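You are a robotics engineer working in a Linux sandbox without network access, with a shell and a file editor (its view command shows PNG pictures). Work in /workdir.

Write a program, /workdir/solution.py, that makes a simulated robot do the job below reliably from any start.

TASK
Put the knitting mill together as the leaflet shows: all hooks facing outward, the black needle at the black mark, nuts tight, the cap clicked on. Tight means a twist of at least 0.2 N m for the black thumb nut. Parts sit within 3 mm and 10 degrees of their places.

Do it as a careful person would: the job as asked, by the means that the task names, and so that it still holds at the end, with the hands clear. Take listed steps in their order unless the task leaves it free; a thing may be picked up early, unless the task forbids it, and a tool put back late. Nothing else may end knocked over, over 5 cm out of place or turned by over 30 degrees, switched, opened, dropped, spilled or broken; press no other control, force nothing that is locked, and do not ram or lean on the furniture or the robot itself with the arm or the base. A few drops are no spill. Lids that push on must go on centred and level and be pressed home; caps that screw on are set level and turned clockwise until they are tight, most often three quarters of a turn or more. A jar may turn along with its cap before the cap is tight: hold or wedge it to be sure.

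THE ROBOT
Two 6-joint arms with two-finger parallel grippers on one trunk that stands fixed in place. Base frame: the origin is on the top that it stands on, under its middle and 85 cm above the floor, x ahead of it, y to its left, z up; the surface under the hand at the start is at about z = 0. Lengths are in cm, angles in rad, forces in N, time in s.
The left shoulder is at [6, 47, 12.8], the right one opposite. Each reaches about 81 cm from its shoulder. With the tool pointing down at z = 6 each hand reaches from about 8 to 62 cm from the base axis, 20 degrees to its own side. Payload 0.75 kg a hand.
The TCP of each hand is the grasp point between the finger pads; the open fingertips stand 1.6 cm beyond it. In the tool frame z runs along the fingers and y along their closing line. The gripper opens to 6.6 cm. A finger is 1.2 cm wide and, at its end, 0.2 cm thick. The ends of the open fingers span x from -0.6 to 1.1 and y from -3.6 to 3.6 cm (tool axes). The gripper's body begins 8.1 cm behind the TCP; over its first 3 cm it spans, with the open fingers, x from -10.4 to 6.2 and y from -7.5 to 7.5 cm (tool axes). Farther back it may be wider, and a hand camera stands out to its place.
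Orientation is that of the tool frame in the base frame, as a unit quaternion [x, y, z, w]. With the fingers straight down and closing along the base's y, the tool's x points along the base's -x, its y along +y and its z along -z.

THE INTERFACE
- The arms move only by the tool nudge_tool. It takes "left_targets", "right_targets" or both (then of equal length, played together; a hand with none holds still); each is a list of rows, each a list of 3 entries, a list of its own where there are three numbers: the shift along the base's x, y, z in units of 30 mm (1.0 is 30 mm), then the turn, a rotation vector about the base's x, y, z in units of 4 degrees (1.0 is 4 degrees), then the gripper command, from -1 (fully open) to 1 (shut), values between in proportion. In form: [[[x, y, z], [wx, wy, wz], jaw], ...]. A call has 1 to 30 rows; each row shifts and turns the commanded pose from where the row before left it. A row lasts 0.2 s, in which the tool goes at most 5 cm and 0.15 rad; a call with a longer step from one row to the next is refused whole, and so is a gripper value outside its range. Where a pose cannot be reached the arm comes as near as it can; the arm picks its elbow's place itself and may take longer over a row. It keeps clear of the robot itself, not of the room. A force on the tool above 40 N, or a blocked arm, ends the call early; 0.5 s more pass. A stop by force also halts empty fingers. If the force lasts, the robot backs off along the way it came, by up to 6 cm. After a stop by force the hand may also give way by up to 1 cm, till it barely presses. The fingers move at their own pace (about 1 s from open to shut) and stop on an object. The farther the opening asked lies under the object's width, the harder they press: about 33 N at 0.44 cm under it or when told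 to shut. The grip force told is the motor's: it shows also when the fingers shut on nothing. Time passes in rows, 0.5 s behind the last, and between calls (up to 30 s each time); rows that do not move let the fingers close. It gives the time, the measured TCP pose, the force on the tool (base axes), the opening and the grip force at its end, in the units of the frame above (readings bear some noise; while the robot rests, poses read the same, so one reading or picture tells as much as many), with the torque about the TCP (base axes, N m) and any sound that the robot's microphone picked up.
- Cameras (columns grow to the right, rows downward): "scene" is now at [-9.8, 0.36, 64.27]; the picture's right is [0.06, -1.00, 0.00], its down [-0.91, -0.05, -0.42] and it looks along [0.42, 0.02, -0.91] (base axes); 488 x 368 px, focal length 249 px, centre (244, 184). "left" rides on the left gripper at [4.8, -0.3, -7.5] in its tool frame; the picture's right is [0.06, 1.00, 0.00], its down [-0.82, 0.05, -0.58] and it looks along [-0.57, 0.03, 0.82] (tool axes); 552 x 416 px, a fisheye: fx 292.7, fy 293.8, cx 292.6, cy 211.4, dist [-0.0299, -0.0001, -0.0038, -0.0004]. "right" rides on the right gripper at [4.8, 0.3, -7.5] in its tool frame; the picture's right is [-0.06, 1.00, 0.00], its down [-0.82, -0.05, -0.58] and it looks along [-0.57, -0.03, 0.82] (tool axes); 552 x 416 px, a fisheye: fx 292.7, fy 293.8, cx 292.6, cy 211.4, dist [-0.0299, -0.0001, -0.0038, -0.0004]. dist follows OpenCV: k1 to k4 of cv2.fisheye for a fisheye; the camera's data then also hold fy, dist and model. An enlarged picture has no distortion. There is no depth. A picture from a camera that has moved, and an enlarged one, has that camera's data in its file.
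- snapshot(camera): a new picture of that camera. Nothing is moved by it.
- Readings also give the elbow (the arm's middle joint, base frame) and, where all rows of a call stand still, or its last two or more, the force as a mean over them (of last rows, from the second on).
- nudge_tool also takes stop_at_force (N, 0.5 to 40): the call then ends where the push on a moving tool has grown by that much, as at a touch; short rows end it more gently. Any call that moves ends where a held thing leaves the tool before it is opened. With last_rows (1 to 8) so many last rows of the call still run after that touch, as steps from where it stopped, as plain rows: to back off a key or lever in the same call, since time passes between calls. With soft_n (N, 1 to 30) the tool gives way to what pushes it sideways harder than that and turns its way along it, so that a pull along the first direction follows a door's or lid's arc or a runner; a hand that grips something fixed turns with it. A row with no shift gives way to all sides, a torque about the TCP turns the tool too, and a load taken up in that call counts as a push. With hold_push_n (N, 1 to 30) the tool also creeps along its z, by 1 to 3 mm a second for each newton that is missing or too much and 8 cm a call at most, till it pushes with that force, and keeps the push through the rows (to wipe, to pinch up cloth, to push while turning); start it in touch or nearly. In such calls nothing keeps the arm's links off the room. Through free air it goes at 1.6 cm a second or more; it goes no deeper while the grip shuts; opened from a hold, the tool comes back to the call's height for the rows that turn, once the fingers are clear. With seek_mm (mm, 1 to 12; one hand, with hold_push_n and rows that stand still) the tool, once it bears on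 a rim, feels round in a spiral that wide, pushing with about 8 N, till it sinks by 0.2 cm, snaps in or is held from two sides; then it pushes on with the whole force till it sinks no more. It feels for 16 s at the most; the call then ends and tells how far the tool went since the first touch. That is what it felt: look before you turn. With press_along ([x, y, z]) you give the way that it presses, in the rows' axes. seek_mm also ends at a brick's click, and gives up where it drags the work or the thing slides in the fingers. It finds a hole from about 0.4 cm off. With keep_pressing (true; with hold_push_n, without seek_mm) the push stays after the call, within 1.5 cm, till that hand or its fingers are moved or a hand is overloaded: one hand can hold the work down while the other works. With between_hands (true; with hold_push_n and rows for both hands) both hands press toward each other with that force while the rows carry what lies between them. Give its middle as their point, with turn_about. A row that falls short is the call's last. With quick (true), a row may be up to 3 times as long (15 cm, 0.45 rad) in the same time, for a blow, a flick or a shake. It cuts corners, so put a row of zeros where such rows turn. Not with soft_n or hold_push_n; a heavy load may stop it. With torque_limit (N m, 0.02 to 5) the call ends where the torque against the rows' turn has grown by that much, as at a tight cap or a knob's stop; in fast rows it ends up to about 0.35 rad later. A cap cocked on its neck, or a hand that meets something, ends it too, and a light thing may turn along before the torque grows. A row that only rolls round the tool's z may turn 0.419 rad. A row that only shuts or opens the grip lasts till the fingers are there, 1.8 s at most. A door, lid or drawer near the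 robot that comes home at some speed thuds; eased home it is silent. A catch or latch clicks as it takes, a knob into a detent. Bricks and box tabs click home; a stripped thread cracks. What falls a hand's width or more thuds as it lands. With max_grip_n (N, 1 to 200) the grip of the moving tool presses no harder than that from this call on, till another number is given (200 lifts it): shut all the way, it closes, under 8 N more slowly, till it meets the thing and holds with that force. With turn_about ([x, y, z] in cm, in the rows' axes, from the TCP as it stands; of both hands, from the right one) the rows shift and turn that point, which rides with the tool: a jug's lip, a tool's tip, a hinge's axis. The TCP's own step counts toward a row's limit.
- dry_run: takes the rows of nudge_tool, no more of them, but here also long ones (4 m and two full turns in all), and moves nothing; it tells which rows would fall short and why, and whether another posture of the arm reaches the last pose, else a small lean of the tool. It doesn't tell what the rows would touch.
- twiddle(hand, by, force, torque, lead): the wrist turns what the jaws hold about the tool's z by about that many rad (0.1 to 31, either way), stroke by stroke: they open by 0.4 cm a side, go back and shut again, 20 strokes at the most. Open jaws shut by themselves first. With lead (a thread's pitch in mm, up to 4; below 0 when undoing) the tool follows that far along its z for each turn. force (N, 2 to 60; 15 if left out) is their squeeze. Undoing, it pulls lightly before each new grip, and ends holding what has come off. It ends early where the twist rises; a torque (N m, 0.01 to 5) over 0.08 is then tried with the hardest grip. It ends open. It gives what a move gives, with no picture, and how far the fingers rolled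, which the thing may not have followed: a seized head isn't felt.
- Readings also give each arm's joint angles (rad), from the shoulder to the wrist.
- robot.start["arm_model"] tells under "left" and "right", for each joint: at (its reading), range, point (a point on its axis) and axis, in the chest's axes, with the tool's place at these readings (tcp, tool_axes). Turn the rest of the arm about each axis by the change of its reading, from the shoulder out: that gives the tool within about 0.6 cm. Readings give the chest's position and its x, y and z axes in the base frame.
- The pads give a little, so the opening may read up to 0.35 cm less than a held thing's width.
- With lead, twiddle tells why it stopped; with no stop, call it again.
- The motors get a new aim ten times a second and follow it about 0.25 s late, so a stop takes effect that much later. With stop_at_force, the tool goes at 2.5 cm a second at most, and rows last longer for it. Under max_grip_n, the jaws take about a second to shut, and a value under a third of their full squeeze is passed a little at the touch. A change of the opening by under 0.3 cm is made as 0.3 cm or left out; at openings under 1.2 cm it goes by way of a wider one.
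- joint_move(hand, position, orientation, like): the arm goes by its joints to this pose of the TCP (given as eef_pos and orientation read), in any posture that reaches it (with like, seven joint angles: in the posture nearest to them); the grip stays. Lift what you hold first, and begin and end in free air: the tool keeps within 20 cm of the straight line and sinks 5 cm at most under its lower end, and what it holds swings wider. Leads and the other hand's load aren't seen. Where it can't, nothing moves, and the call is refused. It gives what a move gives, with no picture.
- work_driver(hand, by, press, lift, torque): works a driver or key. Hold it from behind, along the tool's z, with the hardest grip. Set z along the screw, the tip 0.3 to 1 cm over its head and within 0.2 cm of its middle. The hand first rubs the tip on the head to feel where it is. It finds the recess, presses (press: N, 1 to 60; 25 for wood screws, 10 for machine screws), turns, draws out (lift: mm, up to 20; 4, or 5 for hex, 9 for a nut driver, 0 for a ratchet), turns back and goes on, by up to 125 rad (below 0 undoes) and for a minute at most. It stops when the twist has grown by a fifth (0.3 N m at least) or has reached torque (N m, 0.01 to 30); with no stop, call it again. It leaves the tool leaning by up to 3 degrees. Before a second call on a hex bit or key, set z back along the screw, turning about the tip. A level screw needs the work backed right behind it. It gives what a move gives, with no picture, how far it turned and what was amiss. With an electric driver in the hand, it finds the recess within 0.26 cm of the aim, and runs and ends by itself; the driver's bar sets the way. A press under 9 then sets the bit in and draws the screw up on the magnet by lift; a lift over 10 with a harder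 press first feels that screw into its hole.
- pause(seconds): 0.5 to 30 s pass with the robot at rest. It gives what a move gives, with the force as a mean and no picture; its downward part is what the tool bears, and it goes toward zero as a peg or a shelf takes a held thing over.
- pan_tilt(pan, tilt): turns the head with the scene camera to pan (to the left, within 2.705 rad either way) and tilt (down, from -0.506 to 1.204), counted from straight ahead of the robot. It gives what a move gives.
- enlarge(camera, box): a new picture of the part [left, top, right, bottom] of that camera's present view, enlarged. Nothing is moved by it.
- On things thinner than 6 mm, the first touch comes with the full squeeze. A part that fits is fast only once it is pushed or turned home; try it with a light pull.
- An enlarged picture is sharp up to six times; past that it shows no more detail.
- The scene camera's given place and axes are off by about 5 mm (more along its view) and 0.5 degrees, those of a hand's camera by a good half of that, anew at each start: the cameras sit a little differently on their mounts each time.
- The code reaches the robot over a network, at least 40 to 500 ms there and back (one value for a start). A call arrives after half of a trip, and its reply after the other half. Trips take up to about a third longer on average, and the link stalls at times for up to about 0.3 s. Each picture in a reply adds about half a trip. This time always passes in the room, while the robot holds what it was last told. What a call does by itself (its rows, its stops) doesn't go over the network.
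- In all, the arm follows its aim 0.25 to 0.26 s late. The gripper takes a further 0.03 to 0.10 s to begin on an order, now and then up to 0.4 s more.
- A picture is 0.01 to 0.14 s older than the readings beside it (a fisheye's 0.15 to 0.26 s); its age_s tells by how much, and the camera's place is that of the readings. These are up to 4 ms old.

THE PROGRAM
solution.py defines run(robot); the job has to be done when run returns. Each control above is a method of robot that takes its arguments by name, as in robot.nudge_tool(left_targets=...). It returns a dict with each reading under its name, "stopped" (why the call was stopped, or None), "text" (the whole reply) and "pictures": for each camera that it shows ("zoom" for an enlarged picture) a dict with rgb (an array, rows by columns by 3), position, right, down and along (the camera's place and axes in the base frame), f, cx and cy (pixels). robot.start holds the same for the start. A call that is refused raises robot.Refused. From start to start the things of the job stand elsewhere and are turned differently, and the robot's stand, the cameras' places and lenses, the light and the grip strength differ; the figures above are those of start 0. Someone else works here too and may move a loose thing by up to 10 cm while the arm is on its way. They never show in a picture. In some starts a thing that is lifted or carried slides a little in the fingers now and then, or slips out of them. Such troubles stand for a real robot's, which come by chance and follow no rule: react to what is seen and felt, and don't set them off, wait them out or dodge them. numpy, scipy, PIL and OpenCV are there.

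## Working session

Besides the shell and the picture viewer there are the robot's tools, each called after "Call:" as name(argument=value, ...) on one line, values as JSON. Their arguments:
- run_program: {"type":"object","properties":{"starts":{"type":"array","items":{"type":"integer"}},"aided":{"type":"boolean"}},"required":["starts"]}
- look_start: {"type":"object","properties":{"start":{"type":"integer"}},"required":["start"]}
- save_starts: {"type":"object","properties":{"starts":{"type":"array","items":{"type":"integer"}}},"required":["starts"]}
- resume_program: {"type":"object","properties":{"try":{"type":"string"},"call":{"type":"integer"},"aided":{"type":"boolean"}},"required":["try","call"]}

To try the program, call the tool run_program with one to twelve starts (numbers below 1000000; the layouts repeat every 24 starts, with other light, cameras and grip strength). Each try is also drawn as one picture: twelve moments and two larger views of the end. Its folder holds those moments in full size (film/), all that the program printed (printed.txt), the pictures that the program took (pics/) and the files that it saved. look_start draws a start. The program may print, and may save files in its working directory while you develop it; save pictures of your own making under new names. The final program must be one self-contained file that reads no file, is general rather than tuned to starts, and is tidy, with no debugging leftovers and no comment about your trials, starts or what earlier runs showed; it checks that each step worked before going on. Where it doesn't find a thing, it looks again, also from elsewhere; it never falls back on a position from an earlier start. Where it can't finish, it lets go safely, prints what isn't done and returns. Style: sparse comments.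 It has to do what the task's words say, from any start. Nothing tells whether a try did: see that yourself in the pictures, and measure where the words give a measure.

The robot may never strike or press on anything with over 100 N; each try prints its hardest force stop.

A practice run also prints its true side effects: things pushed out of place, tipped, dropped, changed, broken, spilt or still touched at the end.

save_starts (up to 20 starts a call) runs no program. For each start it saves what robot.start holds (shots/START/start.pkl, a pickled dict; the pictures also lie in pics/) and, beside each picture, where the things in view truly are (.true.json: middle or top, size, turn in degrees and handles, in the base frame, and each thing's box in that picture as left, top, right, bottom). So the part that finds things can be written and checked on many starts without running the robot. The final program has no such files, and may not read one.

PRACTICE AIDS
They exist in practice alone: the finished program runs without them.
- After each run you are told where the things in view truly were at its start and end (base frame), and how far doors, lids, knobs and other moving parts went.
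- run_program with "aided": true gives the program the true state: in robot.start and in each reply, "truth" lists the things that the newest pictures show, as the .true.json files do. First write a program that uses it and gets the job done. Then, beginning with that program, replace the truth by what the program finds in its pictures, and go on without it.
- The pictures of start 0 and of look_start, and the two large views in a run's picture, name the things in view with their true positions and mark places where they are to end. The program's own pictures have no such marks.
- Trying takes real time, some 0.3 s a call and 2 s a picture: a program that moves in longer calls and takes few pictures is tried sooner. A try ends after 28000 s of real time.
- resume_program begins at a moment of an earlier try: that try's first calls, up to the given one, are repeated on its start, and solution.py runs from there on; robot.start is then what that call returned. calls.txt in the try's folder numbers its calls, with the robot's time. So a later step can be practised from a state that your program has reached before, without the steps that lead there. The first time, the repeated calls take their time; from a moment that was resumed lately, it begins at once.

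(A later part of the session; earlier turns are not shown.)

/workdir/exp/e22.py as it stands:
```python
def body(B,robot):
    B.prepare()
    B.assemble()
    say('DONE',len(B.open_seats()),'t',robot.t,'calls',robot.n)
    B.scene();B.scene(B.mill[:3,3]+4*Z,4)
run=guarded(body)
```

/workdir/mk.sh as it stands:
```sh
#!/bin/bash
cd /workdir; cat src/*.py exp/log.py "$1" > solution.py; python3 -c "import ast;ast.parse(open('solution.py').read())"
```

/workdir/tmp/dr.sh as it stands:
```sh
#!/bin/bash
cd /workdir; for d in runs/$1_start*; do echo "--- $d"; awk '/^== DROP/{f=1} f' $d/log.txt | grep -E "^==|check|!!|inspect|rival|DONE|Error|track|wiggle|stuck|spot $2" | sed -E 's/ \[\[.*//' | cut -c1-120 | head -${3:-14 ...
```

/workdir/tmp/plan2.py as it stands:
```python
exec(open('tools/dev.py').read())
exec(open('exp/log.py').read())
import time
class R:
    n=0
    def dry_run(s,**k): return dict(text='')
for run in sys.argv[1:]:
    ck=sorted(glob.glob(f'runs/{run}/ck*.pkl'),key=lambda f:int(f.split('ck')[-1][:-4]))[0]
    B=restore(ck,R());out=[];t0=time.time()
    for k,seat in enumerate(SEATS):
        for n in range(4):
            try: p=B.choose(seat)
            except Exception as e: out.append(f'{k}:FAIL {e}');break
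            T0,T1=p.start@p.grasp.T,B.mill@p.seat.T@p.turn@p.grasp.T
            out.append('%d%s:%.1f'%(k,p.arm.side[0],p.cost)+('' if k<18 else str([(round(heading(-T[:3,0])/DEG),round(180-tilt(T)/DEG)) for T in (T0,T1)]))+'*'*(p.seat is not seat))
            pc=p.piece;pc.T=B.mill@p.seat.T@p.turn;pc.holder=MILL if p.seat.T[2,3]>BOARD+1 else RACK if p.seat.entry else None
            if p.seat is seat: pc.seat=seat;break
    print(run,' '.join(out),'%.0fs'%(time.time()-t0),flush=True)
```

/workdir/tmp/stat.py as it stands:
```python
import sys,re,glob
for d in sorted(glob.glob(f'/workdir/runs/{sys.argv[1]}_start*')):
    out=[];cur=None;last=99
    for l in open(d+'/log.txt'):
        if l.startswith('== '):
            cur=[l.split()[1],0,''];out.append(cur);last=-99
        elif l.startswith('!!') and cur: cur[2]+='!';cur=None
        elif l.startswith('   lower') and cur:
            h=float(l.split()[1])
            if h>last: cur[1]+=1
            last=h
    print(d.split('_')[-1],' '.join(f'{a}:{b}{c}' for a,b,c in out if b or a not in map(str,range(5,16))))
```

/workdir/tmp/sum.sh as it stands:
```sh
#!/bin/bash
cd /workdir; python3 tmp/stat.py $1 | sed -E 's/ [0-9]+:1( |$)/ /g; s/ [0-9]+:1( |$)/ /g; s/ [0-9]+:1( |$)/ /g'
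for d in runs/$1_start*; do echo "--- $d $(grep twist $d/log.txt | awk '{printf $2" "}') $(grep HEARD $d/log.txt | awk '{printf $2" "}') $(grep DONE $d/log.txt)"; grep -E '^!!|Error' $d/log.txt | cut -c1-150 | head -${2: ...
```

Call:
run_program(starts=[10,6,13])

```text
start 10: the program ran to its end; ended at 200 s after 113 calls; force stops 0; side effects: none; picture: runs/037_start10/film.png
truly, at the start (base frame, cm): yellow gear ring middle [29.9, 29.2, 1.6], turned 166.0 degrees; teal clamp ring middle [24.8, -24.0, 1.4], turned -50.0 degrees; black hook needle middle [11.0, 21.4, 4.5], turned 180.0 degrees; blue hook needle middle [11.0, 17.8, 4.5], turned 180.0 degrees; blue hook needle middle [11.0, 14.2, 4.5], turned 180.0 degrees; blue hook needle middle [11.0, -17.8, 4.5], turned 180.0 degrees; blue hook needle middle [11.0, -21.4, 4.5], turned 180.0 degrees; blue hook needle middle [11.0, -25.0, 4.5], turned 180.0 degrees; blue hook needle middle [11.0, -28.6, 4.5], turned 180.0 degrees; blue hook needle middle [11.0, -32.2, 4.5], turned 180.0 degrees; blue hook needle middle [11.0, 32.2, 4.5], turned 180.0 degrees; blue hook needle middle [11.0, 28.6, 4.5], turned 180.0 degrees; blue hook needle middle [11.0, 25.0, 4.5], turned 180.0 degrees; white crank wheel middle [10.9, -2.8, 4.2], turned -90.0 degrees; green yarn guide middle [35.3, -7.6, 1.2], turned -14.0 degrees; orange row counter middle [2.1, 19.2, 1.1], turned 119.0 degrees
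truly, at the end (base frame, cm): yellow gear ring middle [24.0, 0.1, 3.0], turned 86.0 degrees; teal clamp ring middle [24.8, -24.0, 1.4], turned -50.0 degrees; black hook needle middle [11.1, 21.4, 4.5], turned -180.0 degrees; blue hook needle middle [11.1, 17.8, 4.5], turned -180.0 degrees; blue hook needle middle [11.1, 14.2, 4.5], turned -180.0 degrees; blue hook needle middle [11.1, -14.2, 4.5], turned -180.0 degrees; blue hook needle middle [11.1, -17.8, 4.5], turned -180.0 degrees; blue hook needle middle [11.1, -21.4, 4.5], turned -180.0 degrees; blue hook needle middle [11.1, -25.0, 4.5], turned -180.0 degrees; blue hook needle middle [11.1, -28.6, 4.5], turned -180.0 degrees; blue hook needle middle [11.1, -32.2, 4.5], turned -180.0 degrees; blue hook needle middle [11.1, 32.2, 4.5], turned -180.0 degrees; blue hook needle middle [11.1, 28.6, 4.5], turned -180.0 degrees; blue hook needle middle [11.1, 25.0, 4.5], turned -180.0 degrees; white crank wheel middle [10.9, -2.8, 4.2], turned -90.0 degrees; green yarn guide middle [35.3, -7.6, 1.2], turned -14.0 degrees

start 6: the program ran to its end; ended at 356 s after 175 calls; force stops 0; side effects: none; picture: runs/037_start6/film.png
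truly, at the start (base frame, cm): yellow gear ring middle [25.3, 36.7, 1.3], turned -172.0 degrees; teal clamp ring middle [24.8, -24.0, 1.4], turned -50.0 degrees; blue hook needle middle [11.0, -17.8, 4.5], turned 180.0 degrees; blue hook needle middle [11.0, -21.4, 4.5], turned 180.0 degrees; blue hook needle middle [11.0, -25.0, 4.5], turned 180.0 degrees; blue hook needle middle [11.0, -28.6, 4.5], turned 180.0 degrees; blue hook needle middle [11.0, -32.2, 4.5], turned 180.0 degrees; blue hook needle middle [11.0, 32.2, 4.5], turned 180.0 degrees; white crank wheel middle [10.9, -2.8, 4.2], turned -90.0 degrees; green yarn guide middle [35.4, 23.9, 1.2], turned -68.0 degrees; orange row counter middle [2.6, 29.2, 1.1], turned 81.0 degrees; black thumb nut middle [11.1, 9.2, 1.7], turned -90.0 degrees; black thumb nut middle [11.1, 4.0, 1.7], turned -90.0 degrees; eyelet press lever middle [39.5, -48.0, 29.9], turned to -0.0 degrees (shut 0.0, open 50.0); eyelet press ram middle [42.0, -48.0, 10.9], slid to 0.0 (shut 0.0, open 2.2); ball of yarn middle [33.0, 58.0, 3.0], turned 90.0 degrees
truly, at the end (base frame, cm): yellow gear ring middle [24.1, 0.0, 3.0], turned 79.0 degrees; teal clamp ring middle [24.8, -24.0, 1.4], turned -50.0 degrees; black hook needle middle [11.0, 21.4, 4.5], turned -180.0 degrees; blue hook needle middle [11.0, 17.8, 4.5], turned -180.0 degrees; blue hook needle middle [11.0, 14.2, 4.5], turned -180.0 degrees; blue hook needle middle [11.0, -14.2, 4.5], turned -180.0 degrees; blue hook needle middle [11.0, -17.8, 4.5], turned -180.0 degrees; blue hook needle middle [11.0, -21.4, 4.5], turned -180.0 degrees; blue hook needle middle [11.0, -25.0, 4.5], turned -180.0 degrees; blue hook needle middle [11.0, -28.6, 4.5], turned -180.0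 degrees; blue hook needle middle [11.0, -32.2, 4.5], turned -180.0 degrees; blue hook needle middle [11.0, 32.2, 4.5], turned -180.0 degrees; blue hook needle middle [11.0, 28.6, 4.5], turned -180.0 degrees; white crank wheel middle [10.9, -2.8, 4.2], turned -90.0 degrees; green yarn guide middle [35.4, 23.9, 1.2], turned -68.0 degrees; orange row counter middle [2.6, 29.2, 1.1], turned 81.0 degrees
truly, parts that move: eyelet press lever turns from 0 (shut) to 50 (open) degrees: -0 at the start, -0 to -0 on the way, -0 at the end; eyelet press ram slides from 0 (shut) to 22 (open) mm: 0 at the start, 0 to 0 on the way, 0 at the end

start 13: the program ran to its end; ended at 222 s after 109 calls; force stops 0; side effects: none; picture: runs/037_start13/film.png
truly, at the start (base frame, cm): yellow gear ring middle [21.2, 31.2, 1.6], turned -9.0 degrees; teal clamp ring middle [24.8, -24.0, 1.4], turned -50.0 degrees; black hook needle middle [11.0, 21.4, 4.5], turned -180.0 degrees; blue hook needle middle [11.0, 17.8, 4.5], turned -180.0 degrees; blue hook needle middle [11.0, -14.2, 4.5], turned -180.0 degrees; blue hook needle middle [11.0, -17.8, 4.5], turned -180.0 degrees; blue hook needle middle [11.0, -21.4, 4.5], turned -180.0 degrees; blue hook needle middle [11.0, -25.0, 4.5], turned -180.0 degrees; blue hook needle middle [11.0, -28.6, 4.5], turned -180.0 degrees; blue hook needle middle [11.0, -32.2, 4.5], turned -180.0 degrees; blue hook needle middle [11.0, 32.2, 4.5], turned -180.0 degrees; blue hook needle middle [11.0, 28.6, 4.5], turned -180.0 degrees; blue hook needle middle [11.0, 25.0, 4.5], turned -180.0 degrees; white crank wheel middle [10.9, -2.8, 4.2], turned -90.0 degrees; green yarn guide middle [36.1, 24.4, 1.1], turned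 -69.0 degrees; orange row counter middle [3.5, 16.2, 1.1], turned -164.0 degrees
truly, at the end (base frame, cm): yellow gear ring middle [23.9, 0.0, 3.0], turned -48.0 degrees; teal clamp ring middle [24.8, -24.0, 1.4], turned -50.0 degrees; black hook needle middle [11.1, 21.4, 4.5], turned -180.0 degrees; blue hook needle middle [11.1, 17.8, 4.5], turned -180.0 degrees; blue hook needle middle [11.1, 14.2, 4.5], turned -180.0 degrees; blue hook needle middle [11.1, -14.2, 4.5], turned -180.0 degrees; blue hook needle middle [11.1, -17.8, 4.5], turned -180.0 degrees; blue hook needle middle [11.1, -21.4, 4.5], turned -180.0 degrees; blue hook needle middle [11.1, -25.0, 4.5], turned -180.0 degrees; blue hook needle middle [11.1, -28.6, 4.5], turned -180.0 degrees; blue hook needle middle [11.1, -32.2, 4.5], turned -180.0 degrees; blue hook needle middle [11.1, 32.2, 4.5], turned -180.0 degrees; blue hook needle middle [11.1, 28.6, 4.5], turned -180.0 degrees; blue hook needle middle [11.1, 25.0, 4.5], turned -180.0 degrees; white crank wheel middle [10.9, -2.8, 4.2], turned -90.0 degrees; green yarn guide middle [36.1, 24.4, 1.1], turned -69.0 degrees
```

```bash
cd /workdir && tmp/dr.sh 037 yellow 20
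```

```text
--- runs/037_start10
== DROP 0.65 [27.23 10.76 10.24]
!! dropped t 124.5 call 58
  track 0.60 [ 0.1  0.   0.   0.  -0.   0. ]
  spot yellow gear ring 0.87 [26.92 10.7   6.1 ]
== 0 yellow gear ring left cost 0.53 t 133.6 call 73  yaw/lean [(-106, 20), (-130, 0)]
  inspect 0.73 0.47 0.81 [ 3.8  0.9 -5.2  0.3  0.5 -0. ]
  check 0.67 0.33 0.87 [-0.8  0.5  0.4 -0.3  0.4 -1.1]
  track 0.67 [-0.  -0.1  0.   0.   0.   0. ]
DONE 0 t 189.1 calls 111
--- runs/037_start13
== DROP 0.8 [23.01  6.15 10.2 ]
!! dropped t 139.1 call 58
  track 0.54 [-0.   0.  -0.   0.   0.   0.1]
  spot yellow gear ring 0.84 [22.38  9.62  5.12]
== 0 yellow gear ring left cost 0.50 t 147.2 call 75  yaw/lean [(-70, 31), (-129, 0)]
  inspect 0.84 0.56 0.94 [ 3.5  0.9 -5.3  0.   1.5  2.3]
  check 0.72 0.43 0.85 [-1.2 -0.3  2.6 -1.1  0.5 -0.5]
  track 0.66 [ 0.  -0.1  0.   0.   0.  -0. ]
DONE 0 t 208.7 calls 107
--- runs/037_start6
== DROP 0.8 [26.8   7.33 10.37]
!! dropped t 150.5 call 60
  track 0.54 [ 0.  -0.1 -0.  -0.   0.  -0. ]
  spot yellow gear ring 0.52 [27.49  8.69  5.2 ]
  spot yellow gear ring 0.55 [27.26  8.64  5.59]
  spot yellow gear ring 0.54 [27.43  8.69  5.32]
  spot yellow gear ring 0.55 [27.42  8.69  5.32]
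  spot yellow gear ring 0.51 [27.55  8.68  5.13]
  spot yellow gear ring 0.14 [47.43 35.27  5.  ]
  spot yellow gear ring 0.55 [27.56  8.72  5.11]
  spot yellow gear ring 0.55 [27.37  8.62  5.46]
  spot yellow gear ring 0.56 [27.38  8.62  5.43]
  spot yellow gear ring 0.52 [27.39  8.65  5.42]
  spot yellow gear ring 0.55 [27.33  8.61  5.53]
  spot yellow gear ring 0.54 [27.49  8.67  5.21]
  spot yellow gear ring 0.56 [27.22  8.62  5.66]
  spot yellow gear ring 0.57 [27.45  8.64  5.35]
  spot yellow gear ring 0.54 [27.33  8.65  5.46]
  spot yellow gear ring 0.54 [27.5   8.64  5.27]
  spot yellow gear ring 0.16 [41.99 -5.65  5.11]
```

```bash
cd /workdir && awk '/^== DROP/{f=1} f' runs/037_start6/log.txt | grep -E "^==|check|!!|inspect|rival|DONE|Error|track|wiggle|stuck|spot yellow" | sed -E 's/ \[\[.*//' | cut -c1-120 | tail -12; diff -r src tmp/src_036 | grep -c '^[<>]'
```

```text
  spot yellow gear ring 0.55 [27.53  8.66  5.23]
  spot yellow gear ring 0.55 [27.39  8.67  5.4 ]
  spot yellow gear ring 0.55 [27.57  8.69  5.13]
  spot yellow gear ring 0.56 [27.46  8.67  5.27]
  spot yellow gear ring 0.16 [42.   -5.78  5.13]
  spot yellow gear ring 0.82 [27.45  9.24  5.06]
== 0 yellow gear ring left cost 0.72 t 279.3 call 136  yaw/lean [(-101, 27), (-130, 0)]
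  rival 0.02 against 0.47
  inspect 0.47 0.34 0.49 [-2.6 -4.2  7.6 -0.5  1.2 -3.3]
  check 0.69 0.32 0.90 [-0.5  1.1  1.8  2.7  2.6  0.1]
  track 0.59 [-0.1  0.1 -0.  -0.   0.   0.1]
DONE 0 t 337.6 calls 173
39
```

```bash
cd /workdir && cp -r src tmp/src_038 && ./mk.sh exp/e22.py && timeout 500 python3 tmp/plan2.py 030_start13 2>&1 | cut -c1-400
```

```text
030_start13 0l:0.3 1r:0.5 2r:0.5 3l:0.0 4l:0.7 5r:0.6 6r:0.5 7r:0.5 8r:0.7 9r:0.8 10r:1.0 11l:0.8 12l:0.7 13l:0.5 14l:0.5 15l:0.6 16r:0.4 17r:0.2 18:FAIL 'R' object has no attribute 'enlarge' 19l:3.1[(19, 43), (125, 40)] 18s
```

Call:
run_program(starts=[24,25,26,27,28,29,30,32,33,34,35,36])

```text
start 24: the program ran to its end; ended at 1389 s after 706 calls; force stops 0; side effects: none; picture: runs/038_start24/film.png
truly, at the start (base frame, cm): yellow gear ring middle [32.4, 31.1, 1.4], turned -71.0 degrees; teal clamp ring middle [24.8, -24.0, 1.4], turned -50.0 degrees; black hook needle middle [11.0, 21.4, 4.5], turned -180.0 degrees; blue hook needle middle [11.0, 17.8, 4.5], turned -180.0 degrees; blue hook needle middle [11.0, -14.2, 4.5], turned -180.0 degrees; blue hook needle middle [11.0, -17.8, 4.5], turned -180.0 degrees; blue hook needle middle [11.0, -21.4, 4.5], turned -180.0 degrees; blue hook needle middle [11.0, -25.0, 4.5], turned -180.0 degrees; blue hook needle middle [11.0, -28.6, 4.5], turned -180.0 degrees; blue hook needle middle [11.0, -32.2, 4.5], turned -180.0 degrees; blue hook needle middle [11.0, 32.2, 4.5], turned -180.0 degrees; blue hook needle middle [11.0, 28.6, 4.5], turned -180.0 degrees; blue hook needle middle [11.0, 25.0, 4.5], turned -180.0 degrees; white crank wheel middle [10.9, -2.8, 4.2], turned -90.0 degrees; green yarn guide middle [19.4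, 24.0, 1.5], turned -78.0 degrees; orange row counter middle [-0.1, 26.0, 1.1], turned 157.0 degrees
truly, at the end (base frame, cm): yellow gear ring middle [23.7, 0.0, 3.0], turned -72.0 degrees; teal clamp ring middle [23.7, 0.0, 4.4], turned -62.0 degrees; black hook needle middle [18.7, 0.2, 8.1], turned 178.0 degrees; blue hook needle middle [26.3, 4.2, 8.1], turned 58.0 degrees; blue hook needle middle [28.1, 2.3, 8.1], turned 28.0 degrees; blue hook needle middle [28.8, -0.2, 8.1], turned -2.0 degrees; blue hook needle middle [28.0, -2.7, 8.1], turned -32.0 degrees; blue hook needle middle [26.1, -4.5, 8.1], turned -62.0 degrees; blue hook needle middle [23.5, -5.1, 8.1], turned -92.0 degrees; blue hook needle middle [21.0, -4.3, 8.1], turned -122.0 degrees; blue hook needle middle [19.2, -2.3, 8.1], turned -152.0 degrees; blue hook needle middle [19.3, 2.6, 8.1], turned 148.0 degrees; blue hook needle middle [21.3, 4.4, 8.1], turned 118.0 degrees; blue hook needle middle [23.9, 5.0, 8.1], turned 88.0 degrees; white crank wheel middle [17.4, -7.0, 5.6], turned -95.0 degrees; green yarn guide middle [30.1, 4.0, 6.5], turned 33.0 degrees

start 25: the program ran to its end; ended at 1303 s after 731 calls; force stops 0; side effects: none; picture: runs/038_start25/film.png
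truly, at the start (base frame, cm): yellow gear ring middle [29.7, 35.4, 1.3], turned -26.0 degrees; teal clamp ring middle [24.8, -24.0, 1.4], turned -50.0 degrees; blue hook needle middle [11.0, -17.8, 4.5], turned -180.0 degrees; blue hook needle middle [11.0, -21.4, 4.5], turned -180.0 degrees; blue hook needle middle [11.0, -25.0, 4.5], turned -180.0 degrees; blue hook needle middle [11.0, -28.6, 4.5], turned -180.0 degrees; blue hook needle middle [11.0, -32.2, 4.5], turned -180.0 degrees; blue hook needle middle [11.0, 32.2, 4.5], turned -180.0 degrees; blue hook needle middle [11.0, 28.6, 4.5], turned -180.0 degrees; blue hook needle middle [11.0, 25.0, 4.5], turned -180.0 degrees; white crank wheel middle [10.9, -2.8, 4.2], turned -90.0 degrees; green yarn guide middle [36.3, 14.9, 1.2], turned -28.0 degrees; orange row counter middle [0.2, 20.7, 1.1], turned -176.0 degrees; black thumb nut middle [11.1, 9.2, 1.7], turned -90.0 degrees; black thumb nut middle [11.1, 4.0, 1.7], turned -90.0 degrees; eyelet press lever middle [39.5, -48.0, 29.9], turned to -0.0 degrees (shut 0.0, open 50.0)
truly, at the end (base frame, cm): yellow gear ring middle [23.9, 0.1, 3.0], turned -46.0 degrees; teal clamp ring middle [24.0, 0.1, 4.4], turned -61.0 degrees; black hook needle middle [18.9, 0.2, 8.1], turned 178.0 degrees; blue hook needle middle [26.6, 4.3, 8.1], turned 59.0 degrees; blue hook needle middle [28.4, 2.5, 8.1], turned 29.0 degrees; blue hook needle middle [29.0, -0.1, 8.1], turned -1.0 degrees; blue hook needle middle [28.3, -2.5, 8.1], turned -31.0 degrees; blue hook needle middle [26.4, -4.3, 8.1], turned -61.0 degrees; blue hook needle middle [23.8, -5.0, 8.1], turned -92.0 degrees; blue hook needle middle [21.4, -4.3, 8.1], turned -121.0 degrees; blue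 hook needle middle [19.5, -2.4, 8.1], turned -151.0 degrees; blue hook needle middle [19.7, 2.7, 8.1], turned 149.0 degrees; blue hook needle middle [21.5, 4.5, 8.1], turned 119.0 degrees; blue hook needle middle [24.1, 5.1, 8.1], turned 89.0 degrees; white crank wheel middle [17.8, -6.9, 5.6], turned -94.0 degrees; green yarn guide middle [32.3, 5.6, 6.5], turned -146.0 degrees
truly, parts that move: eyelet press lever turns from 0 (shut) to 50 (open) degrees: -0 at the start, -0 to -0 on the way, -0 at the end
Traceback (most recent call last):
  File "solution.py", line 1889, in run
    try: body(B,robot)
         ~~~~^^^^^^^^^
  File "solution.py", line 1921, in body
    B.assemble()
    ~~~~~~~~~~^^
  File "solution.py", line 1828, in assemble
    raise Trouble(f"the {seat.part.name} could not be fitted")
<run_path>.Trouble: the green yarn guide could not be fitted

start 26: the program ran to its end; ended at 1688 s after 888 calls; force stops 0; side effects: none; picture: runs/038_start26/film.png
truly, at the start (base frame, cm): yellow gear ring middle [27.2, 29.3, 1.6], turned 92.0 degrees; teal clamp ring middle [24.8, -24.0, 1.4], turned -50.0 degrees; black hook needle middle [11.0, 21.4, 4.5], turned 180.0 degrees; blue hook needle middle [11.0, 17.8, 4.5], turned 180.0 degrees; blue hook needle middle [11.0, -25.0, 4.5], turned 180.0 degrees; blue hook needle middle [11.0, -28.6, 4.5], turned 180.0 degrees; blue hook needle middle [11.0, -32.2, 4.5], turned 180.0 degrees; blue hook needle middle [11.0, 32.2, 4.5], turned 180.0 degrees; blue hook needle middle [11.0, 28.6, 4.5], turned 180.0 degrees; blue hook needle middle [11.0, 25.0, 4.5], turned 180.0 degrees; white crank wheel middle [10.9, -2.8, 4.2], turned -90.0 degrees; green yarn guide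 middle [28.4, 17.2, 1.5], turned 159.0 degrees; orange row counter middle [3.8, 25.3, 1.1], turned -72.0 degrees; black thumb nut middle [11.9, 10.4, 1.7], turned -17.0 degrees; black thumb nut middle [11.1, 4.0, 1.7], turned -90.0 degrees; eyelet press lever middle [39.5, -48.0, 29.9], turned to -0.0 degrees (shut 0.0, open 50.0)
truly, at the end (base frame, cm): yellow gear ring middle [23.5, 0.0, 3.0], turned 108.0 degrees; teal clamp ring middle [23.6, 0.0, 4.4], turned -64.0 degrees; black hook needle middle [18.6, 0.3, 8.1], turned 176.0 degrees; blue hook needle middle [26.4, 4.2, 8.1], turned 57.0 degrees; blue hook needle middle [28.1, 2.1, 8.1], turned 26.0 degrees; blue hook needle middle [28.7, -0.4, 8.1], turned -4.0 degrees; blue hook needle middle [27.8, -2.9, 8.1], turned -34.0 degrees; blue hook needle middle [25.9, -4.6, 8.1], turned -64.0 degrees; blue hook needle middle [23.3, -5.2, 8.1], turned -94.0 degrees; blue hook needle middle [20.8, -4.3, 8.1], turned -123.0 degrees; blue hook needle middle [19.1, -2.4, 8.1], turned -154.0 degrees; blue hook needle middle [19.4, 2.8, 8.1], turned 146.0 degrees; blue hook needle middle [21.4, 4.4, 8.1], turned 117.0 degrees; blue hook needle middle [24.0, 5.0, 8.1], turned 86.0 degrees; white crank wheel middle [17.1, -6.8, 5.6], turned -95.0 degrees; green yarn guide middle [30.2, 3.9, 6.6], turned 32.0 degrees
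truly, parts that move: eyelet press lever turns from 0 (shut) to 50 (open) degrees: -0 at the start, -0 to -0 on the way, -0 at the end; eyelet press ram slides from 0 (shut) to 22 (open) mm: 0 at the start, 0 to 0 on the way, 0 at the end

start 27: the program ran to its end; ended at 1509 s after 733 calls; force stops 0; side effects: none; picture: runs/038_start27/film.png
truly, at the start (base frame, cm): yellow gear ring middle [23.3, 29.5, 1.6], turned 127.0 degrees; teal clamp ring middle [24.8, -24.0, 1.4], turned -50.0 degrees; black hook needle middle [11.0, 21.4, 4.5], turned 180.0 degrees; blue hook needle middle [11.0, 17.8, 4.5], turned 180.0 degrees; blue hook needle middle [11.0, 14.2, 4.5], turned 180.0 degrees; blue hook needle middle [11.0, -14.2, 4.5], turned 180.0 degrees; blue hook needle middle [11.0, -17.8, 4.5], turned 180.0 degrees; blue hook needle middle [11.0, -21.4, 4.5], turned 180.0 degrees; blue hook needle middle [11.0, -25.0, 4.5], turned 180.0 degrees; blue hook needle middle [11.0, -28.6, 4.5], turned 180.0 degrees; blue hook needle middle [11.0, -32.2, 4.5], turned 180.0 degrees; blue hook needle middle [11.0, 32.2, 4.5], turned 180.0 degrees; blue hook needle middle [11.0, 28.6, 4.5], turned 180.0 degrees; blue hook needle middle [11.0, 25.0, 4.5], turned 180.0 degrees; white crank wheel middle [10.9, -2.8, 4.2], turned -90.0 degrees; green yarn guide middle [40.2, 20.8, 0.6], turned 92.0 degrees
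truly, at the end (base frame, cm): yellow gear ring middle [23.7, 0.0, 3.0], turned 146.0 degrees; teal clamp ring middle [23.8, 0.0, 4.4], turned -61.0 degrees; black hook needle middle [18.8, 0.1, 8.1], turned 178.0 degrees; blue hook needle middle [26.4, 4.3, 8.1], turned 59.0 degrees; blue hook needle middle [28.2, 2.5, 8.1], turned 29.0 degrees; blue hook needle middle [28.9, 0.0, 8.1], turned -1.0 degrees; blue hook needle middle [28.2, -2.5, 8.1], turned -31.0 degrees; blue hook needle middle [26.3, -4.4, 8.1], turned -61.0 degrees; blue hook needle middle [23.7, -5.0, 8.1], turned -91.0 degrees; blue hook needle middle [21.2, -4.3, 8.1], turned -121.0 degrees; blue hook needle middle [19.4, -2.4, 8.1], turned -151.0 degrees; blue hook needle middle [19.5, 2.6, 8.1], turned 149.0 degrees; blue hook needle middle [21.4, 4.5, 8.1], turned 119.0 degrees; blue hook needle middle [23.9, 5.0, 8.1], turned 89.0 degrees; white crank wheel middle [17.7, -7.0, 5.6], turned -91.0 degrees; green yarn guide middle [30.2, 4.4, 6.6], turned 34.0 degrees
truly, parts that move: eyelet press lever turns from 0 (shut) to 50 (open) degrees: -0 at the start, -0 to -0 on the way, -0 at the end

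start 28: the program ran to its end; ended at 1459 s after 930 calls; force stops 0; side effects: none; picture: runs/038_start28/film.png
truly, at the start (base frame, cm): yellow gear ring middle [31.6, 26.0, 1.6], turned 78.0 degrees; teal clamp ring middle [24.8, -24.0, 1.4], turned -50.0 degrees; black hook needle middle [11.0, 21.4, 4.5], turned 180.0 degrees; blue hook needle middle [11.0, 17.8, 4.5], turned 180.0 degrees; blue hook needle middle [11.0, 14.2, 4.5], turned 180.0 degrees; blue hook needle middle [11.0, -21.4, 4.5], turned 180.0 degrees; blue hook needle middle [11.0, -25.0, 4.5], turned 180.0 degrees; blue hook needle middle [11.0, -28.6, 4.5], turned 180.0 degrees; blue hook needle middle [11.0, -32.2, 4.5], turned 180.0 degrees; blue hook needle middle [11.0, 32.2, 4.5], turned 180.0 degrees; blue hook needle middle [11.0, 28.6, 4.5], turned 180.0 degrees; blue hook needle middle [11.0, 25.0, 4.5], turned 180.0 degrees; white crank wheel middle [10.9, -2.8, 4.2], turned -90.0 degrees; green yarn guide middle [21.2, 24.6, 1.5], turned 4.0 degrees; orange row counter middle [1.6, 34.6, 1.1], turned 154.0 degrees; black thumb nut middle [11.1, 9.2, 1.7], turned -90.0 degrees
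truly, at the end (base frame, cm): yellow gear ring middle [23.8, 0.5, 3.0], turned 95.0 degrees; teal clamp ring middle [23.9, 0.5, 4.4], turned -62.0 degrees; black hook needle middle [18.8, 0.6, 8.1], turned 178.0 degrees; blue hook needle middle [26.5, 4.7, 8.1], turned 58.0 degrees; blue hook needle middle [28.3, 2.8, 8.1], turned 28.0 degrees; blue hook needle middle [28.9, 0.2, 8.1], turned -2.0 degrees; blue hook needle middle [28.1, -2.3, 8.1], turned -33.0 degrees; blue hook needle middle [26.2, -4.1, 8.1], turned -62.0 degrees; blue hook needle middle [23.7, -4.6, 8.1], turned -92.0 degrees; blue hook needle middle [21.2, -3.9, 8.1], turned -122.0 degrees; blue hook needle middle [19.4, -2.0, 8.1], turned -152.0 degrees; blue hook needle middle [19.6, 3.1, 8.1], turned 148.0 degrees; blue hook needle middle [21.5, 4.8, 8.1], turned 118.0 degrees; blue hook needle middle [24.0, 5.5, 8.1], turned 88.0 degrees; white crank wheel middle [17.7, -6.5, 5.6], turned -91.0 degrees; green yarn guide middle [30.3, 4.6, 6.6], turned 33.0 degrees

start 29: the program ran to its end; ended at 1690 s after 786 calls; force stops 0; side effects: none; picture: runs/038_start29/film.png
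truly, at the start (base frame, cm): yellow gear ring middle [26.3, 34.4, 1.6], turned 64.0 degrees; teal clamp ring middle [24.8, -24.0, 1.4], turned -50.0 degrees; blue hook needle middle [11.0, -21.4, 4.5], turned 180.0 degrees; blue hook needle middle [11.0, -25.0, 4.5], turned 180.0 degrees; blue hook needle middle [11.0, -28.6, 4.5], turned 180.0 degrees; blue hook needle middle [11.0, -32.2, 4.5], turned 180.0 degrees; blue hook needle middle [11.0, 32.2, 4.5], turned 180.0 degrees; blue hook needle middle [11.0, 28.6, 4.5], turned 180.0 degrees; blue hook needle middle [11.0, 25.0, 4.5], turned 180.0 degrees; white crank wheel middle [10.9, -2.8, 4.2], turned -90.0 degrees; green yarn guide middle [19.3, 14.8, 1.5], turned -91.0 degrees; orange row counter middle [2.0, 29.2, 1.1], turned -27.0 degrees; black thumb nut middle [11.1, 9.2, 1.7], turned -90.0 degrees; black thumb nut middle [11.1, 4.0, 1.7], turned -90.0 degrees; eyelet press lever middle [39.5, -48.0, 29.9], turned to -0.0 degrees (shut 0.0, open 50.0); eyelet press ram middle [42.0, -48.0, 10.9], slid to 0.0 (shut 0.0, open 2.2)
truly, at the end (base frame, cm): yellow gear ring middle [23.9, 0.1, 3.0], turned -16.0 degrees; teal clamp ring middle [24.0, 0.0, 4.4], turned -61.0 degrees; black hook needle middle [18.9, 0.2, 8.1], turned 179.0 degrees; blue hook needle middle [26.5, 4.4, 8.1], turned 59.0 degrees; blue hook needle middle [28.4, 2.5, 8.1], turned 29.0 degrees; blue hook needle middle [29.0, -0.1, 8.1], turned -1.0 degrees; blue hook needle middle [28.3, -2.6, 8.1], turned -31.0 degrees; blue hook needle middle [26.3, -4.4, 8.1], turned -62.0 degrees; blue hook needle middle [23.8, -5.0, 8.1], turned -91.0 degrees; blue hook needle middle [21.3, -4.3, 8.1], turned -121.0 degrees; blue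 hook needle middle [19.5, -2.4, 8.1], turned -152.0 degrees; blue hook needle middle [19.6, 2.7, 8.1], turned 149.0 degrees; blue hook needle middle [21.5, 4.4, 8.1], turned 119.0 degrees; blue hook needle middle [24.1, 5.0, 8.1], turned 89.0 degrees; white crank wheel middle [17.8, -6.9, 5.6], turned -93.0 degrees; green yarn guide middle [30.4, 4.3, 6.6], turned 34.0 degrees
truly, parts that move: eyelet press lever turns from 0 (shut) to 50 (open) degrees: -0 at the start, -0 to -0 on the way, -0 at the end; eyelet press ram slides from 0 (shut) to 22 (open) mm: 0 at the start, 0 to 0 on the way, 0 at the end

start 30: the program ran to its end; ended at 1384 s after 725 calls; force stops 0; side effects: none; picture: runs/038_start30/film.png
truly, at the start (base frame, cm): yellow gear ring middle [25.3, 36.7, 1.3], turned -172.0 degrees; teal clamp ring middle [24.8, -24.0, 1.4], turned -50.0 degrees; black hook needle middle [11.0, 21.4, 4.5], turned 180.0 degrees; blue hook needle middle [11.0, 17.8, 4.5], turned 180.0 degrees; blue hook needle middle [11.0, 14.2, 4.5], turned 180.0 degrees; blue hook needle middle [11.0, -14.2, 4.5], turned 180.0 degrees; blue hook needle middle [11.0, -17.8, 4.5], turned 180.0 degrees; blue hook needle middle [11.0, -21.4, 4.5], turned 180.0 degrees; blue hook needle middle [11.0, -25.0, 4.5], turned 180.0 degrees; blue hook needle middle [11.0, -28.6, 4.5], turned 180.0 degrees; blue hook needle middle [11.0, -32.2, 4.5], turned 180.0 degrees; blue hook needle middle [11.0, 32.2, 4.5], turned 180.0 degrees; blue hook needle middle [11.0, 28.6, 4.5], turned 180.0 degrees; blue hook needle middle [11.0, 25.0, 4.5], turned 180.0 degrees; white crank wheel middle [10.9, -2.8, 4.2], turned -90.0 degrees; green yarn guide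 middle [35.4, 23.9, 1.2], turned -68.0 degrees
truly, at the end (base frame, cm): yellow gear ring middle [23.8, -0.1, 3.0], turned 106.0 degrees; teal clamp ring middle [23.8, -0.2, 4.4], turned -62.0 degrees; black hook needle middle [18.7, 0.1, 8.1], turned 177.0 degrees; blue hook needle middle [26.4, 4.3, 8.1], turned 58.0 degrees; blue hook needle middle [28.3, 2.3, 8.1], turned 28.0 degrees; blue hook needle middle [28.9, -0.2, 8.1], turned -2.0 degrees; blue hook needle middle [28.1, -2.8, 8.1], turned -32.0 degrees; blue hook needle middle [26.2, -4.5, 8.1], turned -62.0 degrees; blue hook needle middle [23.7, -5.1, 8.1], turned -92.0 degrees; blue hook needle middle [21.1, -4.4, 8.1], turned -122.0 degrees; blue hook needle middle [19.4, -2.5, 8.1], turned -152.0 degrees; blue hook needle middle [19.5, 2.6, 8.1], turned 148.0 degrees; blue hook needle middle [21.5, 4.3, 8.1], turned 118.0 degrees; blue hook needle middle [24.0, 5.0, 8.1], turned 88.0 degrees; white crank wheel middle [17.6, -7.0, 5.6], turned -92.0 degrees; green yarn guide middle [30.3, 4.1, 6.6], turned 33.0 degrees

start 32: the program ran to its end; ended at 1515 s after 810 calls; force stops 0; side effects: none; picture: runs/038_start32/film.png
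truly, at the start (base frame, cm): yellow gear ring middle [33.0, 32.5, 1.3], turned 67.0 degrees; teal clamp ring middle [24.8, -24.0, 1.4], turned -50.0 degrees; black hook needle middle [11.0, 21.4, 4.5], turned -180.0 degrees; blue hook needle middle [11.0, 17.8, 4.5], turned -180.0 degrees; blue hook needle middle [11.0, 14.2, 4.5], turned -180.0 degrees; blue hook needle middle [11.0, -14.2, 4.5], turned -180.0 degrees; blue hook needle middle [11.0, -17.8, 4.5], turned -180.0 degrees; blue hook needle middle [11.0, -21.4, 4.5], turned -180.0 degrees; blue hook needle middle [11.0, -25.0, 4.5], turned -180.0 degrees; blue hook needle middle [11.0, -28.6, 4.5], turned -180.0 degrees; blue hook needle middle [11.0, -32.2, 4.5], turned -180.0 degrees; blue hook needle middle [11.0, 32.2, 4.5], turned -180.0 degrees; blue hook needle middle [11.0, 28.6, 4.5], turned -180.0 degrees; blue hook needle middle [11.0, 25.0, 4.5], turned -180.0 degrees; white crank wheel middle [10.9, -2.8, 4.2], turned -90.0 degrees; green yarn guide middle [19.2, 17.4, 1.5], turned 124.0 degrees
truly, at the end (base frame, cm): yellow gear ring middle [23.9, -0.1, 3.0], turned 65.0 degrees; teal clamp ring middle [23.9, 0.0, 4.4], turned -63.0 degrees; black hook needle middle [18.8, 0.3, 8.1], turned 177.0 degrees; blue hook needle middle [26.5, 4.2, 8.1], turned 57.0 degrees; blue hook needle middle [28.3, 2.3, 8.1], turned 26.0 degrees; blue hook needle middle [28.9, -0.2, 8.1], turned -3.0 degrees; blue hook needle middle [28.1, -2.7, 8.1], turned -33.0 degrees; blue hook needle middle [26.2, -4.5, 8.1], turned -63.0 degrees; blue hook needle middle [23.6, -5.0, 8.1], turned -92.0 degrees; blue hook needle middle [21.1, -4.3, 8.1], turned -122.0 degrees; blue hook needle middle [19.4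, -2.4, 8.1], turned -153.0 degrees; blue hook needle middle [19.6, 2.7, 8.1], turned 148.0 degrees; blue hook needle middle [21.5, 4.4, 8.1], turned 117.0 degrees; blue hook needle middle [24.1, 5.1, 8.1], turned 88.0 degrees; white crank wheel middle [17.5, -6.8, 5.6], turned -93.0 degrees; green yarn guide middle [30.4, 4.2, 6.6], turned 32.0 degrees

start 33: the program ran to its end; ended at 1528 s after 860 calls; force stops 0; side effects: none; picture: runs/038_start33/film.png
truly, at the start (base frame, cm): yellow gear ring middle [24.7, 36.7, 1.3], turned 17.0 degrees; teal clamp ring middle [24.8, -24.0, 1.4], turned -50.0 degrees; black hook needle middle [11.0, 21.4, 4.5], turned 180.0 degrees; blue hook needle middle [11.0, 17.8, 4.5], turned 180.0 degrees; blue hook needle middle [11.0, 14.2, 4.5], turned 180.0 degrees; blue hook needle middle [11.0, -14.2, 4.5], turned 180.0 degrees; blue hook needle middle [11.0, -17.8, 4.5], turned 180.0 degrees; blue hook needle middle [11.0, -21.4, 4.5], turned 180.0 degrees; blue hook needle middle [11.0, -25.0, 4.5], turned 180.0 degrees; blue hook needle middle [11.0, -28.6, 4.5], turned 180.0 degrees; blue hook needle middle [11.0, -32.2, 4.5], turned 180.0 degrees; blue hook needle middle [11.0, 32.2, 4.5], turned 180.0 degrees; blue hook needle middle [11.0, 28.6, 4.5], turned 180.0 degrees; blue hook needle middle [11.0, 25.0, 4.5], turned 180.0 degrees; white crank wheel middle [10.9, -2.8, 4.2], turned -90.0 degrees; green yarn guide middle [27.0, 20.9, 1.5], turned -62.0 degrees
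truly, at the end (base frame, cm): yellow gear ring middle [23.7, 0.6, 3.0], turned -65.0 degrees; teal clamp ring middle [23.8, 0.5, 4.4], turned -62.0 degrees; black hook needle middle [18.7, 0.7, 8.1], turned 178.0 degrees; blue hook needle middle [26.4, 4.8, 8.1], turned 58.0 degrees; blue hook needle middle [28.2, 2.9, 8.1], turned 28.0 degrees; blue hook needle middle [28.8, 0.4, 8.1], turned -2.0 degrees; blue hook needle middle [28.0, -2.2, 8.1], turned -32.0 degrees; blue hook needle middle [26.1, -3.9, 8.1], turned -62.0 degrees; blue hook needle middle [23.5, -4.5, 8.1], turned -92.0 degrees; blue hook needle middle [21.0, -3.7, 8.1], turned -122.0 degrees; blue hook needle middle [19.3, -1.8, 8.1], turned -152.0 degrees; blue hook needle middle [19.4, 3.2, 8.1], turned 148.0 degrees; blue hook needle middle [21.4, 5.0, 8.1], turned 118.0 degrees; blue hook needle middle [23.9, 5.6, 8.1], turned 88.0 degrees; white crank wheel middle [17.5, -6.3, 5.6], turned -95.0 degrees; green yarn guide middle [30.2, 4.8, 6.6], turned 33.0 degrees

start 34: the program ran to its end; ended at 1929 s after 899 calls; force stops 0; side effects: none; picture: runs/038_start34/film.png
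truly, at the start (base frame, cm): yellow gear ring middle [29.9, 29.2, 1.6], turned 166.0 degrees; teal clamp ring middle [24.8, -24.0, 1.4], turned -50.0 degrees; black hook needle middle [11.0, 21.4, 4.5], turned 180.0 degrees; blue hook needle middle [11.0, 17.8, 4.5], turned 180.0 degrees; blue hook needle middle [11.0, 14.2, 4.5], turned 180.0 degrees; blue hook needle middle [11.0, -14.2, 4.5], turned 180.0 degrees; blue hook needle middle [11.0, -17.8, 4.5], turned 180.0 degrees; blue hook needle middle [11.0, -21.4, 4.5], turned 180.0 degrees; blue hook needle middle [11.0, -25.0, 4.5], turned 180.0 degrees; blue hook needle middle [11.0, -28.6, 4.5], turned 180.0 degrees; blue hook needle middle [11.0, -32.2, 4.5], turned 180.0 degrees; blue hook needle middle [11.0, 32.2, 4.5], turned 180.0 degrees; blue hook needle middle [11.0, 28.6, 4.5], turned 180.0 degrees; blue hook needle middle [11.0, 25.0, 4.5], turned 180.0 degrees; white crank wheel middle [10.9, -2.8, 4.2], turned -90.0 degrees; green yarn guide middle [35.3, -7.6, 1.2], turned -14.0 degrees
truly, at the end (base frame, cm): yellow gear ring middle [23.6, 0.0, 3.0], turned 82.0 degrees; teal clamp ring middle [23.6, -0.1, 4.4], turned -64.0 degrees; black hook needle middle [18.5, 0.2, 8.1], turned 176.0 degrees; blue hook needle middle [26.3, 4.1, 8.1], turned 56.0 degrees; blue hook needle middle [28.1, 2.1, 8.1], turned 26.0 degrees; blue hook needle middle [28.6, -0.4, 8.1], turned -4.0 degrees; blue hook needle middle [27.8, -2.8, 8.1], turned -34.0 degrees; blue hook needle middle [25.8, -4.6, 8.1], turned -64.0 degrees; blue hook needle middle [23.2, -5.1, 8.1], turned -94.0 degrees; blue hook needle middle [20.7, -4.3, 8.1], turned -123.0 degrees; blue hook needle middle [19.1, -2.3,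 8.1], turned -154.0 degrees; blue hook needle middle [19.4, 2.8, 8.1], turned 146.0 degrees; blue hook needle middle [21.3, 4.5, 8.1], turned 116.0 degrees; blue hook needle middle [23.9, 4.9, 8.1], turned 86.0 degrees; white crank wheel middle [17.1, -6.8, 5.6], turned -94.0 degrees; green yarn guide middle [30.0, 3.9, 6.5], turned 31.0 degrees

start 35: the program ran to its end; ended at 1262 s after 719 calls; force stops 0; side effects: none; picture: runs/038_start35/film.png
truly, at the start (base frame, cm): yellow gear ring middle [27.4, 31.6, 1.6], turned -136.0 degrees; teal clamp ring middle [24.8, -24.0, 1.4], turned -50.0 degrees; black hook needle middle [11.0, 21.4, 4.5], turned 180.0 degrees; blue hook needle middle [11.0, 17.8, 4.5], turned 180.0 degrees; blue hook needle middle [11.0, 14.2, 4.5], turned 180.0 degrees; blue hook needle middle [11.0, -14.2, 4.5], turned 180.0 degrees; blue hook needle middle [11.0, -17.8, 4.5], turned 180.0 degrees; blue hook needle middle [11.0, -21.4, 4.5], turned 180.0 degrees; blue hook needle middle [11.0, -25.0, 4.5], turned 180.0 degrees; blue hook needle middle [11.0, -28.6, 4.5], turned 180.0 degrees; blue hook needle middle [11.0, -32.2, 4.5], turned 180.0 degrees; blue hook needle middle [11.0, 32.2, 4.5], turned 180.0 degrees; blue hook needle middle [11.0, 28.6, 4.5], turned 180.0 degrees; blue hook needle middle [11.0, 25.0, 4.5], turned 180.0 degrees; white crank wheel middle [10.9, -2.8, 4.2], turned -90.0 degrees; green yarn guide middle [39.1, 19.5, 0.6], turned 148.0 degrees
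truly, at the end (base frame, cm): yellow gear ring middle [23.9, 0.2, 3.0], turned 144.0 degrees; teal clamp ring middle [23.9, 0.3, 4.4], turned -62.0 degrees; black hook needle middle [18.9, 0.4, 8.1], turned 178.0 degrees; blue hook needle middle [26.6, 4.4, 8.1], turned 58.0 degrees; blue hook needle middle [28.3, 2.6, 8.1], turned 28.0 degrees; blue hook needle middle [29.0, 0.0, 8.1], turned -2.0 degrees; blue hook needle middle [28.2, -2.5, 8.1], turned -32.0 degrees; blue hook needle middle [26.3, -4.2, 8.1], turned -62.0 degrees; blue hook needle middle [23.7, -4.8, 8.1], turned -92.0 degrees; blue hook needle middle [21.2, -4.1, 8.1], turned -122.0 degrees; blue hook needle middle [19.4, -2.2, 8.1], turned -152.0 degrees; blue hook needle middle [19.6, 2.9, 8.1], turned 148.0 degrees; blue hook needle middle [21.5, 4.7, 8.1], turned 118.0 degrees; blue hook needle middle [24.1, 5.2, 8.1], turned 88.0 degrees; white crank wheel middle [17.6, -6.7, 5.6], turned -93.0 degrees; green yarn guide middle [30.3, 4.3, 6.5], turned 33.0 degrees

start 36: the program ran to its end; ended at 1215 s after 675 calls; force stops 0; side effects: none; picture: runs/038_start36/film.png
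truly, at the start (base frame, cm): yellow gear ring middle [31.5, 31.3, 1.4], turned 103.0 degrees; teal clamp ring middle [24.8, -24.0, 1.4], turned -50.0 degrees; black hook needle middle [11.0, 21.4, 4.5], turned 180.0 degrees; blue hook needle middle [11.0, 17.8, 4.5], turned 180.0 degrees; blue hook needle middle [11.0, 14.2, 4.5], turned 180.0 degrees; blue hook needle middle [11.0, -14.2, 4.5], turned 180.0 degrees; blue hook needle middle [11.0, -17.8, 4.5], turned 180.0 degrees; blue hook needle middle [11.0, -21.4, 4.5], turned 180.0 degrees; blue hook needle middle [11.0, -25.0, 4.5], turned 180.0 degrees; blue hook needle middle [11.0, -28.6, 4.5], turned 180.0 degrees; blue hook needle middle [11.0, -32.2, 4.5], turned 180.0 degrees; blue hook needle middle [11.0, 32.2, 4.5], turned 180.0 degrees; blue hook needle middle [11.0, 28.6, 4.5], turned 180.0 degrees; blue hook needle middle [11.0, 25.0, 4.5], turned 180.0 degrees; white crank wheel middle [10.9, -2.8, 4.2], turned -90.0 degrees; green yarn guide middle [31.5, 15.8, 5.1], turned 180.0 degrees
truly, at the end (base frame, cm): yellow gear ring middle [23.6, -0.1, 3.0], turned 100.0 degrees; teal clamp ring middle [23.7, -0.1, 4.4], turned -62.0 degrees; black hook needle middle [18.7, 0.0, 8.1], turned 178.0 degrees; blue hook needle middle [26.4, 4.2, 8.1], turned 58.0 degrees; blue hook needle middle [28.1, 2.2, 8.1], turned 28.0 degrees; blue hook needle middle [28.7, -0.3, 8.1], turned -2.0 degrees; blue hook needle middle [27.9, -2.8, 8.1], turned -32.0 degrees; blue hook needle middle [26.0, -4.6, 8.1], turned -62.0 degrees; blue hook needle middle [23.5, -5.2, 8.1], turned -92.0 degrees; blue hook needle middle [21.0, -4.4, 8.1], turned -122.0 degrees; blue hook needle middle [19.2, -2.5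, 8.1], turned -152.0 degrees; blue hook needle middle [19.4, 2.5, 8.1], turned 148.0 degrees; blue hook needle middle [21.3, 4.4, 8.1], turned 118.0 degrees; blue hook needle middle [23.9, 4.9, 8.1], turned 88.0 degrees; white crank wheel middle [17.5, -7.0, 5.6], turned -92.0 degrees; green yarn guide middle [30.2, 4.1, 6.6], turned 33.0 degrees
```

```bash
cd /workdir && tmp/sum.sh 038 10
```

```text
start24 7:1 15:1 
start25 7:1 15:1 19:0 19:0! 19:0! 19:0! 19:0!
start26 1:2 2:2! 8:2 16:1 
start27 1:2 6:2 14:1 19:0 19:0! 
start28 1:0 3:1! 11:1 18:1 
start29 7:1 15:1 19:0! 19:0! 19:0! 19:0! 19:2
start30 1:2 2:1! 10:1 18:1 
start32 1:8 9:1 17:1 
start33 1:0 1:6 3:1! 11:1 15:2 
start34 2:1! 10:1 18:1 19:0 19:0 19:0 
start35 7:1 15:1 
start36 7:1 15:1 
--- runs/038_start24 0.30 0.30  snap  DONE 0 t 1381.6 calls 704
--- runs/038_start25 0.36 0.30  snap  
!! the fingers did not get round the green yarn guide t 1209.0 call 674 [[], []]
!! the fingers did not get round the green yarn guide t 1236.4 call 690 [[], []]
!! the fingers did not get round the green yarn guide t 1263.4 call 706 [[], []]
!! the fingers did not get round the green yarn guide t 1289.7 call 722 [[], []]
--- runs/038_start26 0.20 0.23 0.29 0.29  snap  DONE 0 t 1680.9 calls 886
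!! the nut is not on its stud t 391.3 call 184 [[], []]
--- runs/038_start27 0.31 0.29  snap  DONE 0 t 1500.7 calls 731
!! the green yarn guide is not where it was t 1367.3 call 667 [[], []]
--- runs/038_start28 0.30 0.23 0.19 0.20 0.24  snap  DONE 0 t 1454.2 calls 928
!! the nut is not on its stud t 519.9 call 302 [[], []]
--- runs/038_start29 0.31 0.29  snap  DONE 0 t 1682.4 calls 784
!! the fingers did not get round the green yarn guide t 1321.3 call 655 [[], []]
!! the fingers did not get round the green yarn guide t 1385.2 call 672 [[], []]
!! the fingers did not get round the green yarn guide t 1449.0 call 689 [[], []]
!! the fingers did not get round the green yarn guide t 1516.8 call 708 [[], []]
--- runs/038_start30 0.32 0.29  snap  DONE 0 t 1376.9 calls 723
!! the nut is not on its stud t 332.1 call 154 [[], []]
--- runs/038_start32 0.29 0.24 0.28  snap  DONE 0 t 1507.2 calls 808
--- runs/038_start33 0.31 0.29 0.29  snap  DONE 0 t 1521.4 calls 858
!! the nut is not on its stud t 634.2 call 339 [[], []]
--- runs/038_start34 0.28 0.29 0.26 0.26 0.28  snap  DONE 0 t 1920.6 calls 897
!! the nut is not on its stud t 445.5 call 204 [[], []]
--- runs/038_start35 0.29 0.30  snap  DONE 0 t 1256.4 calls 717
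--- runs/038_start36 0.34 0.29  snap  DONE 0 t 1209.1 calls 673
```

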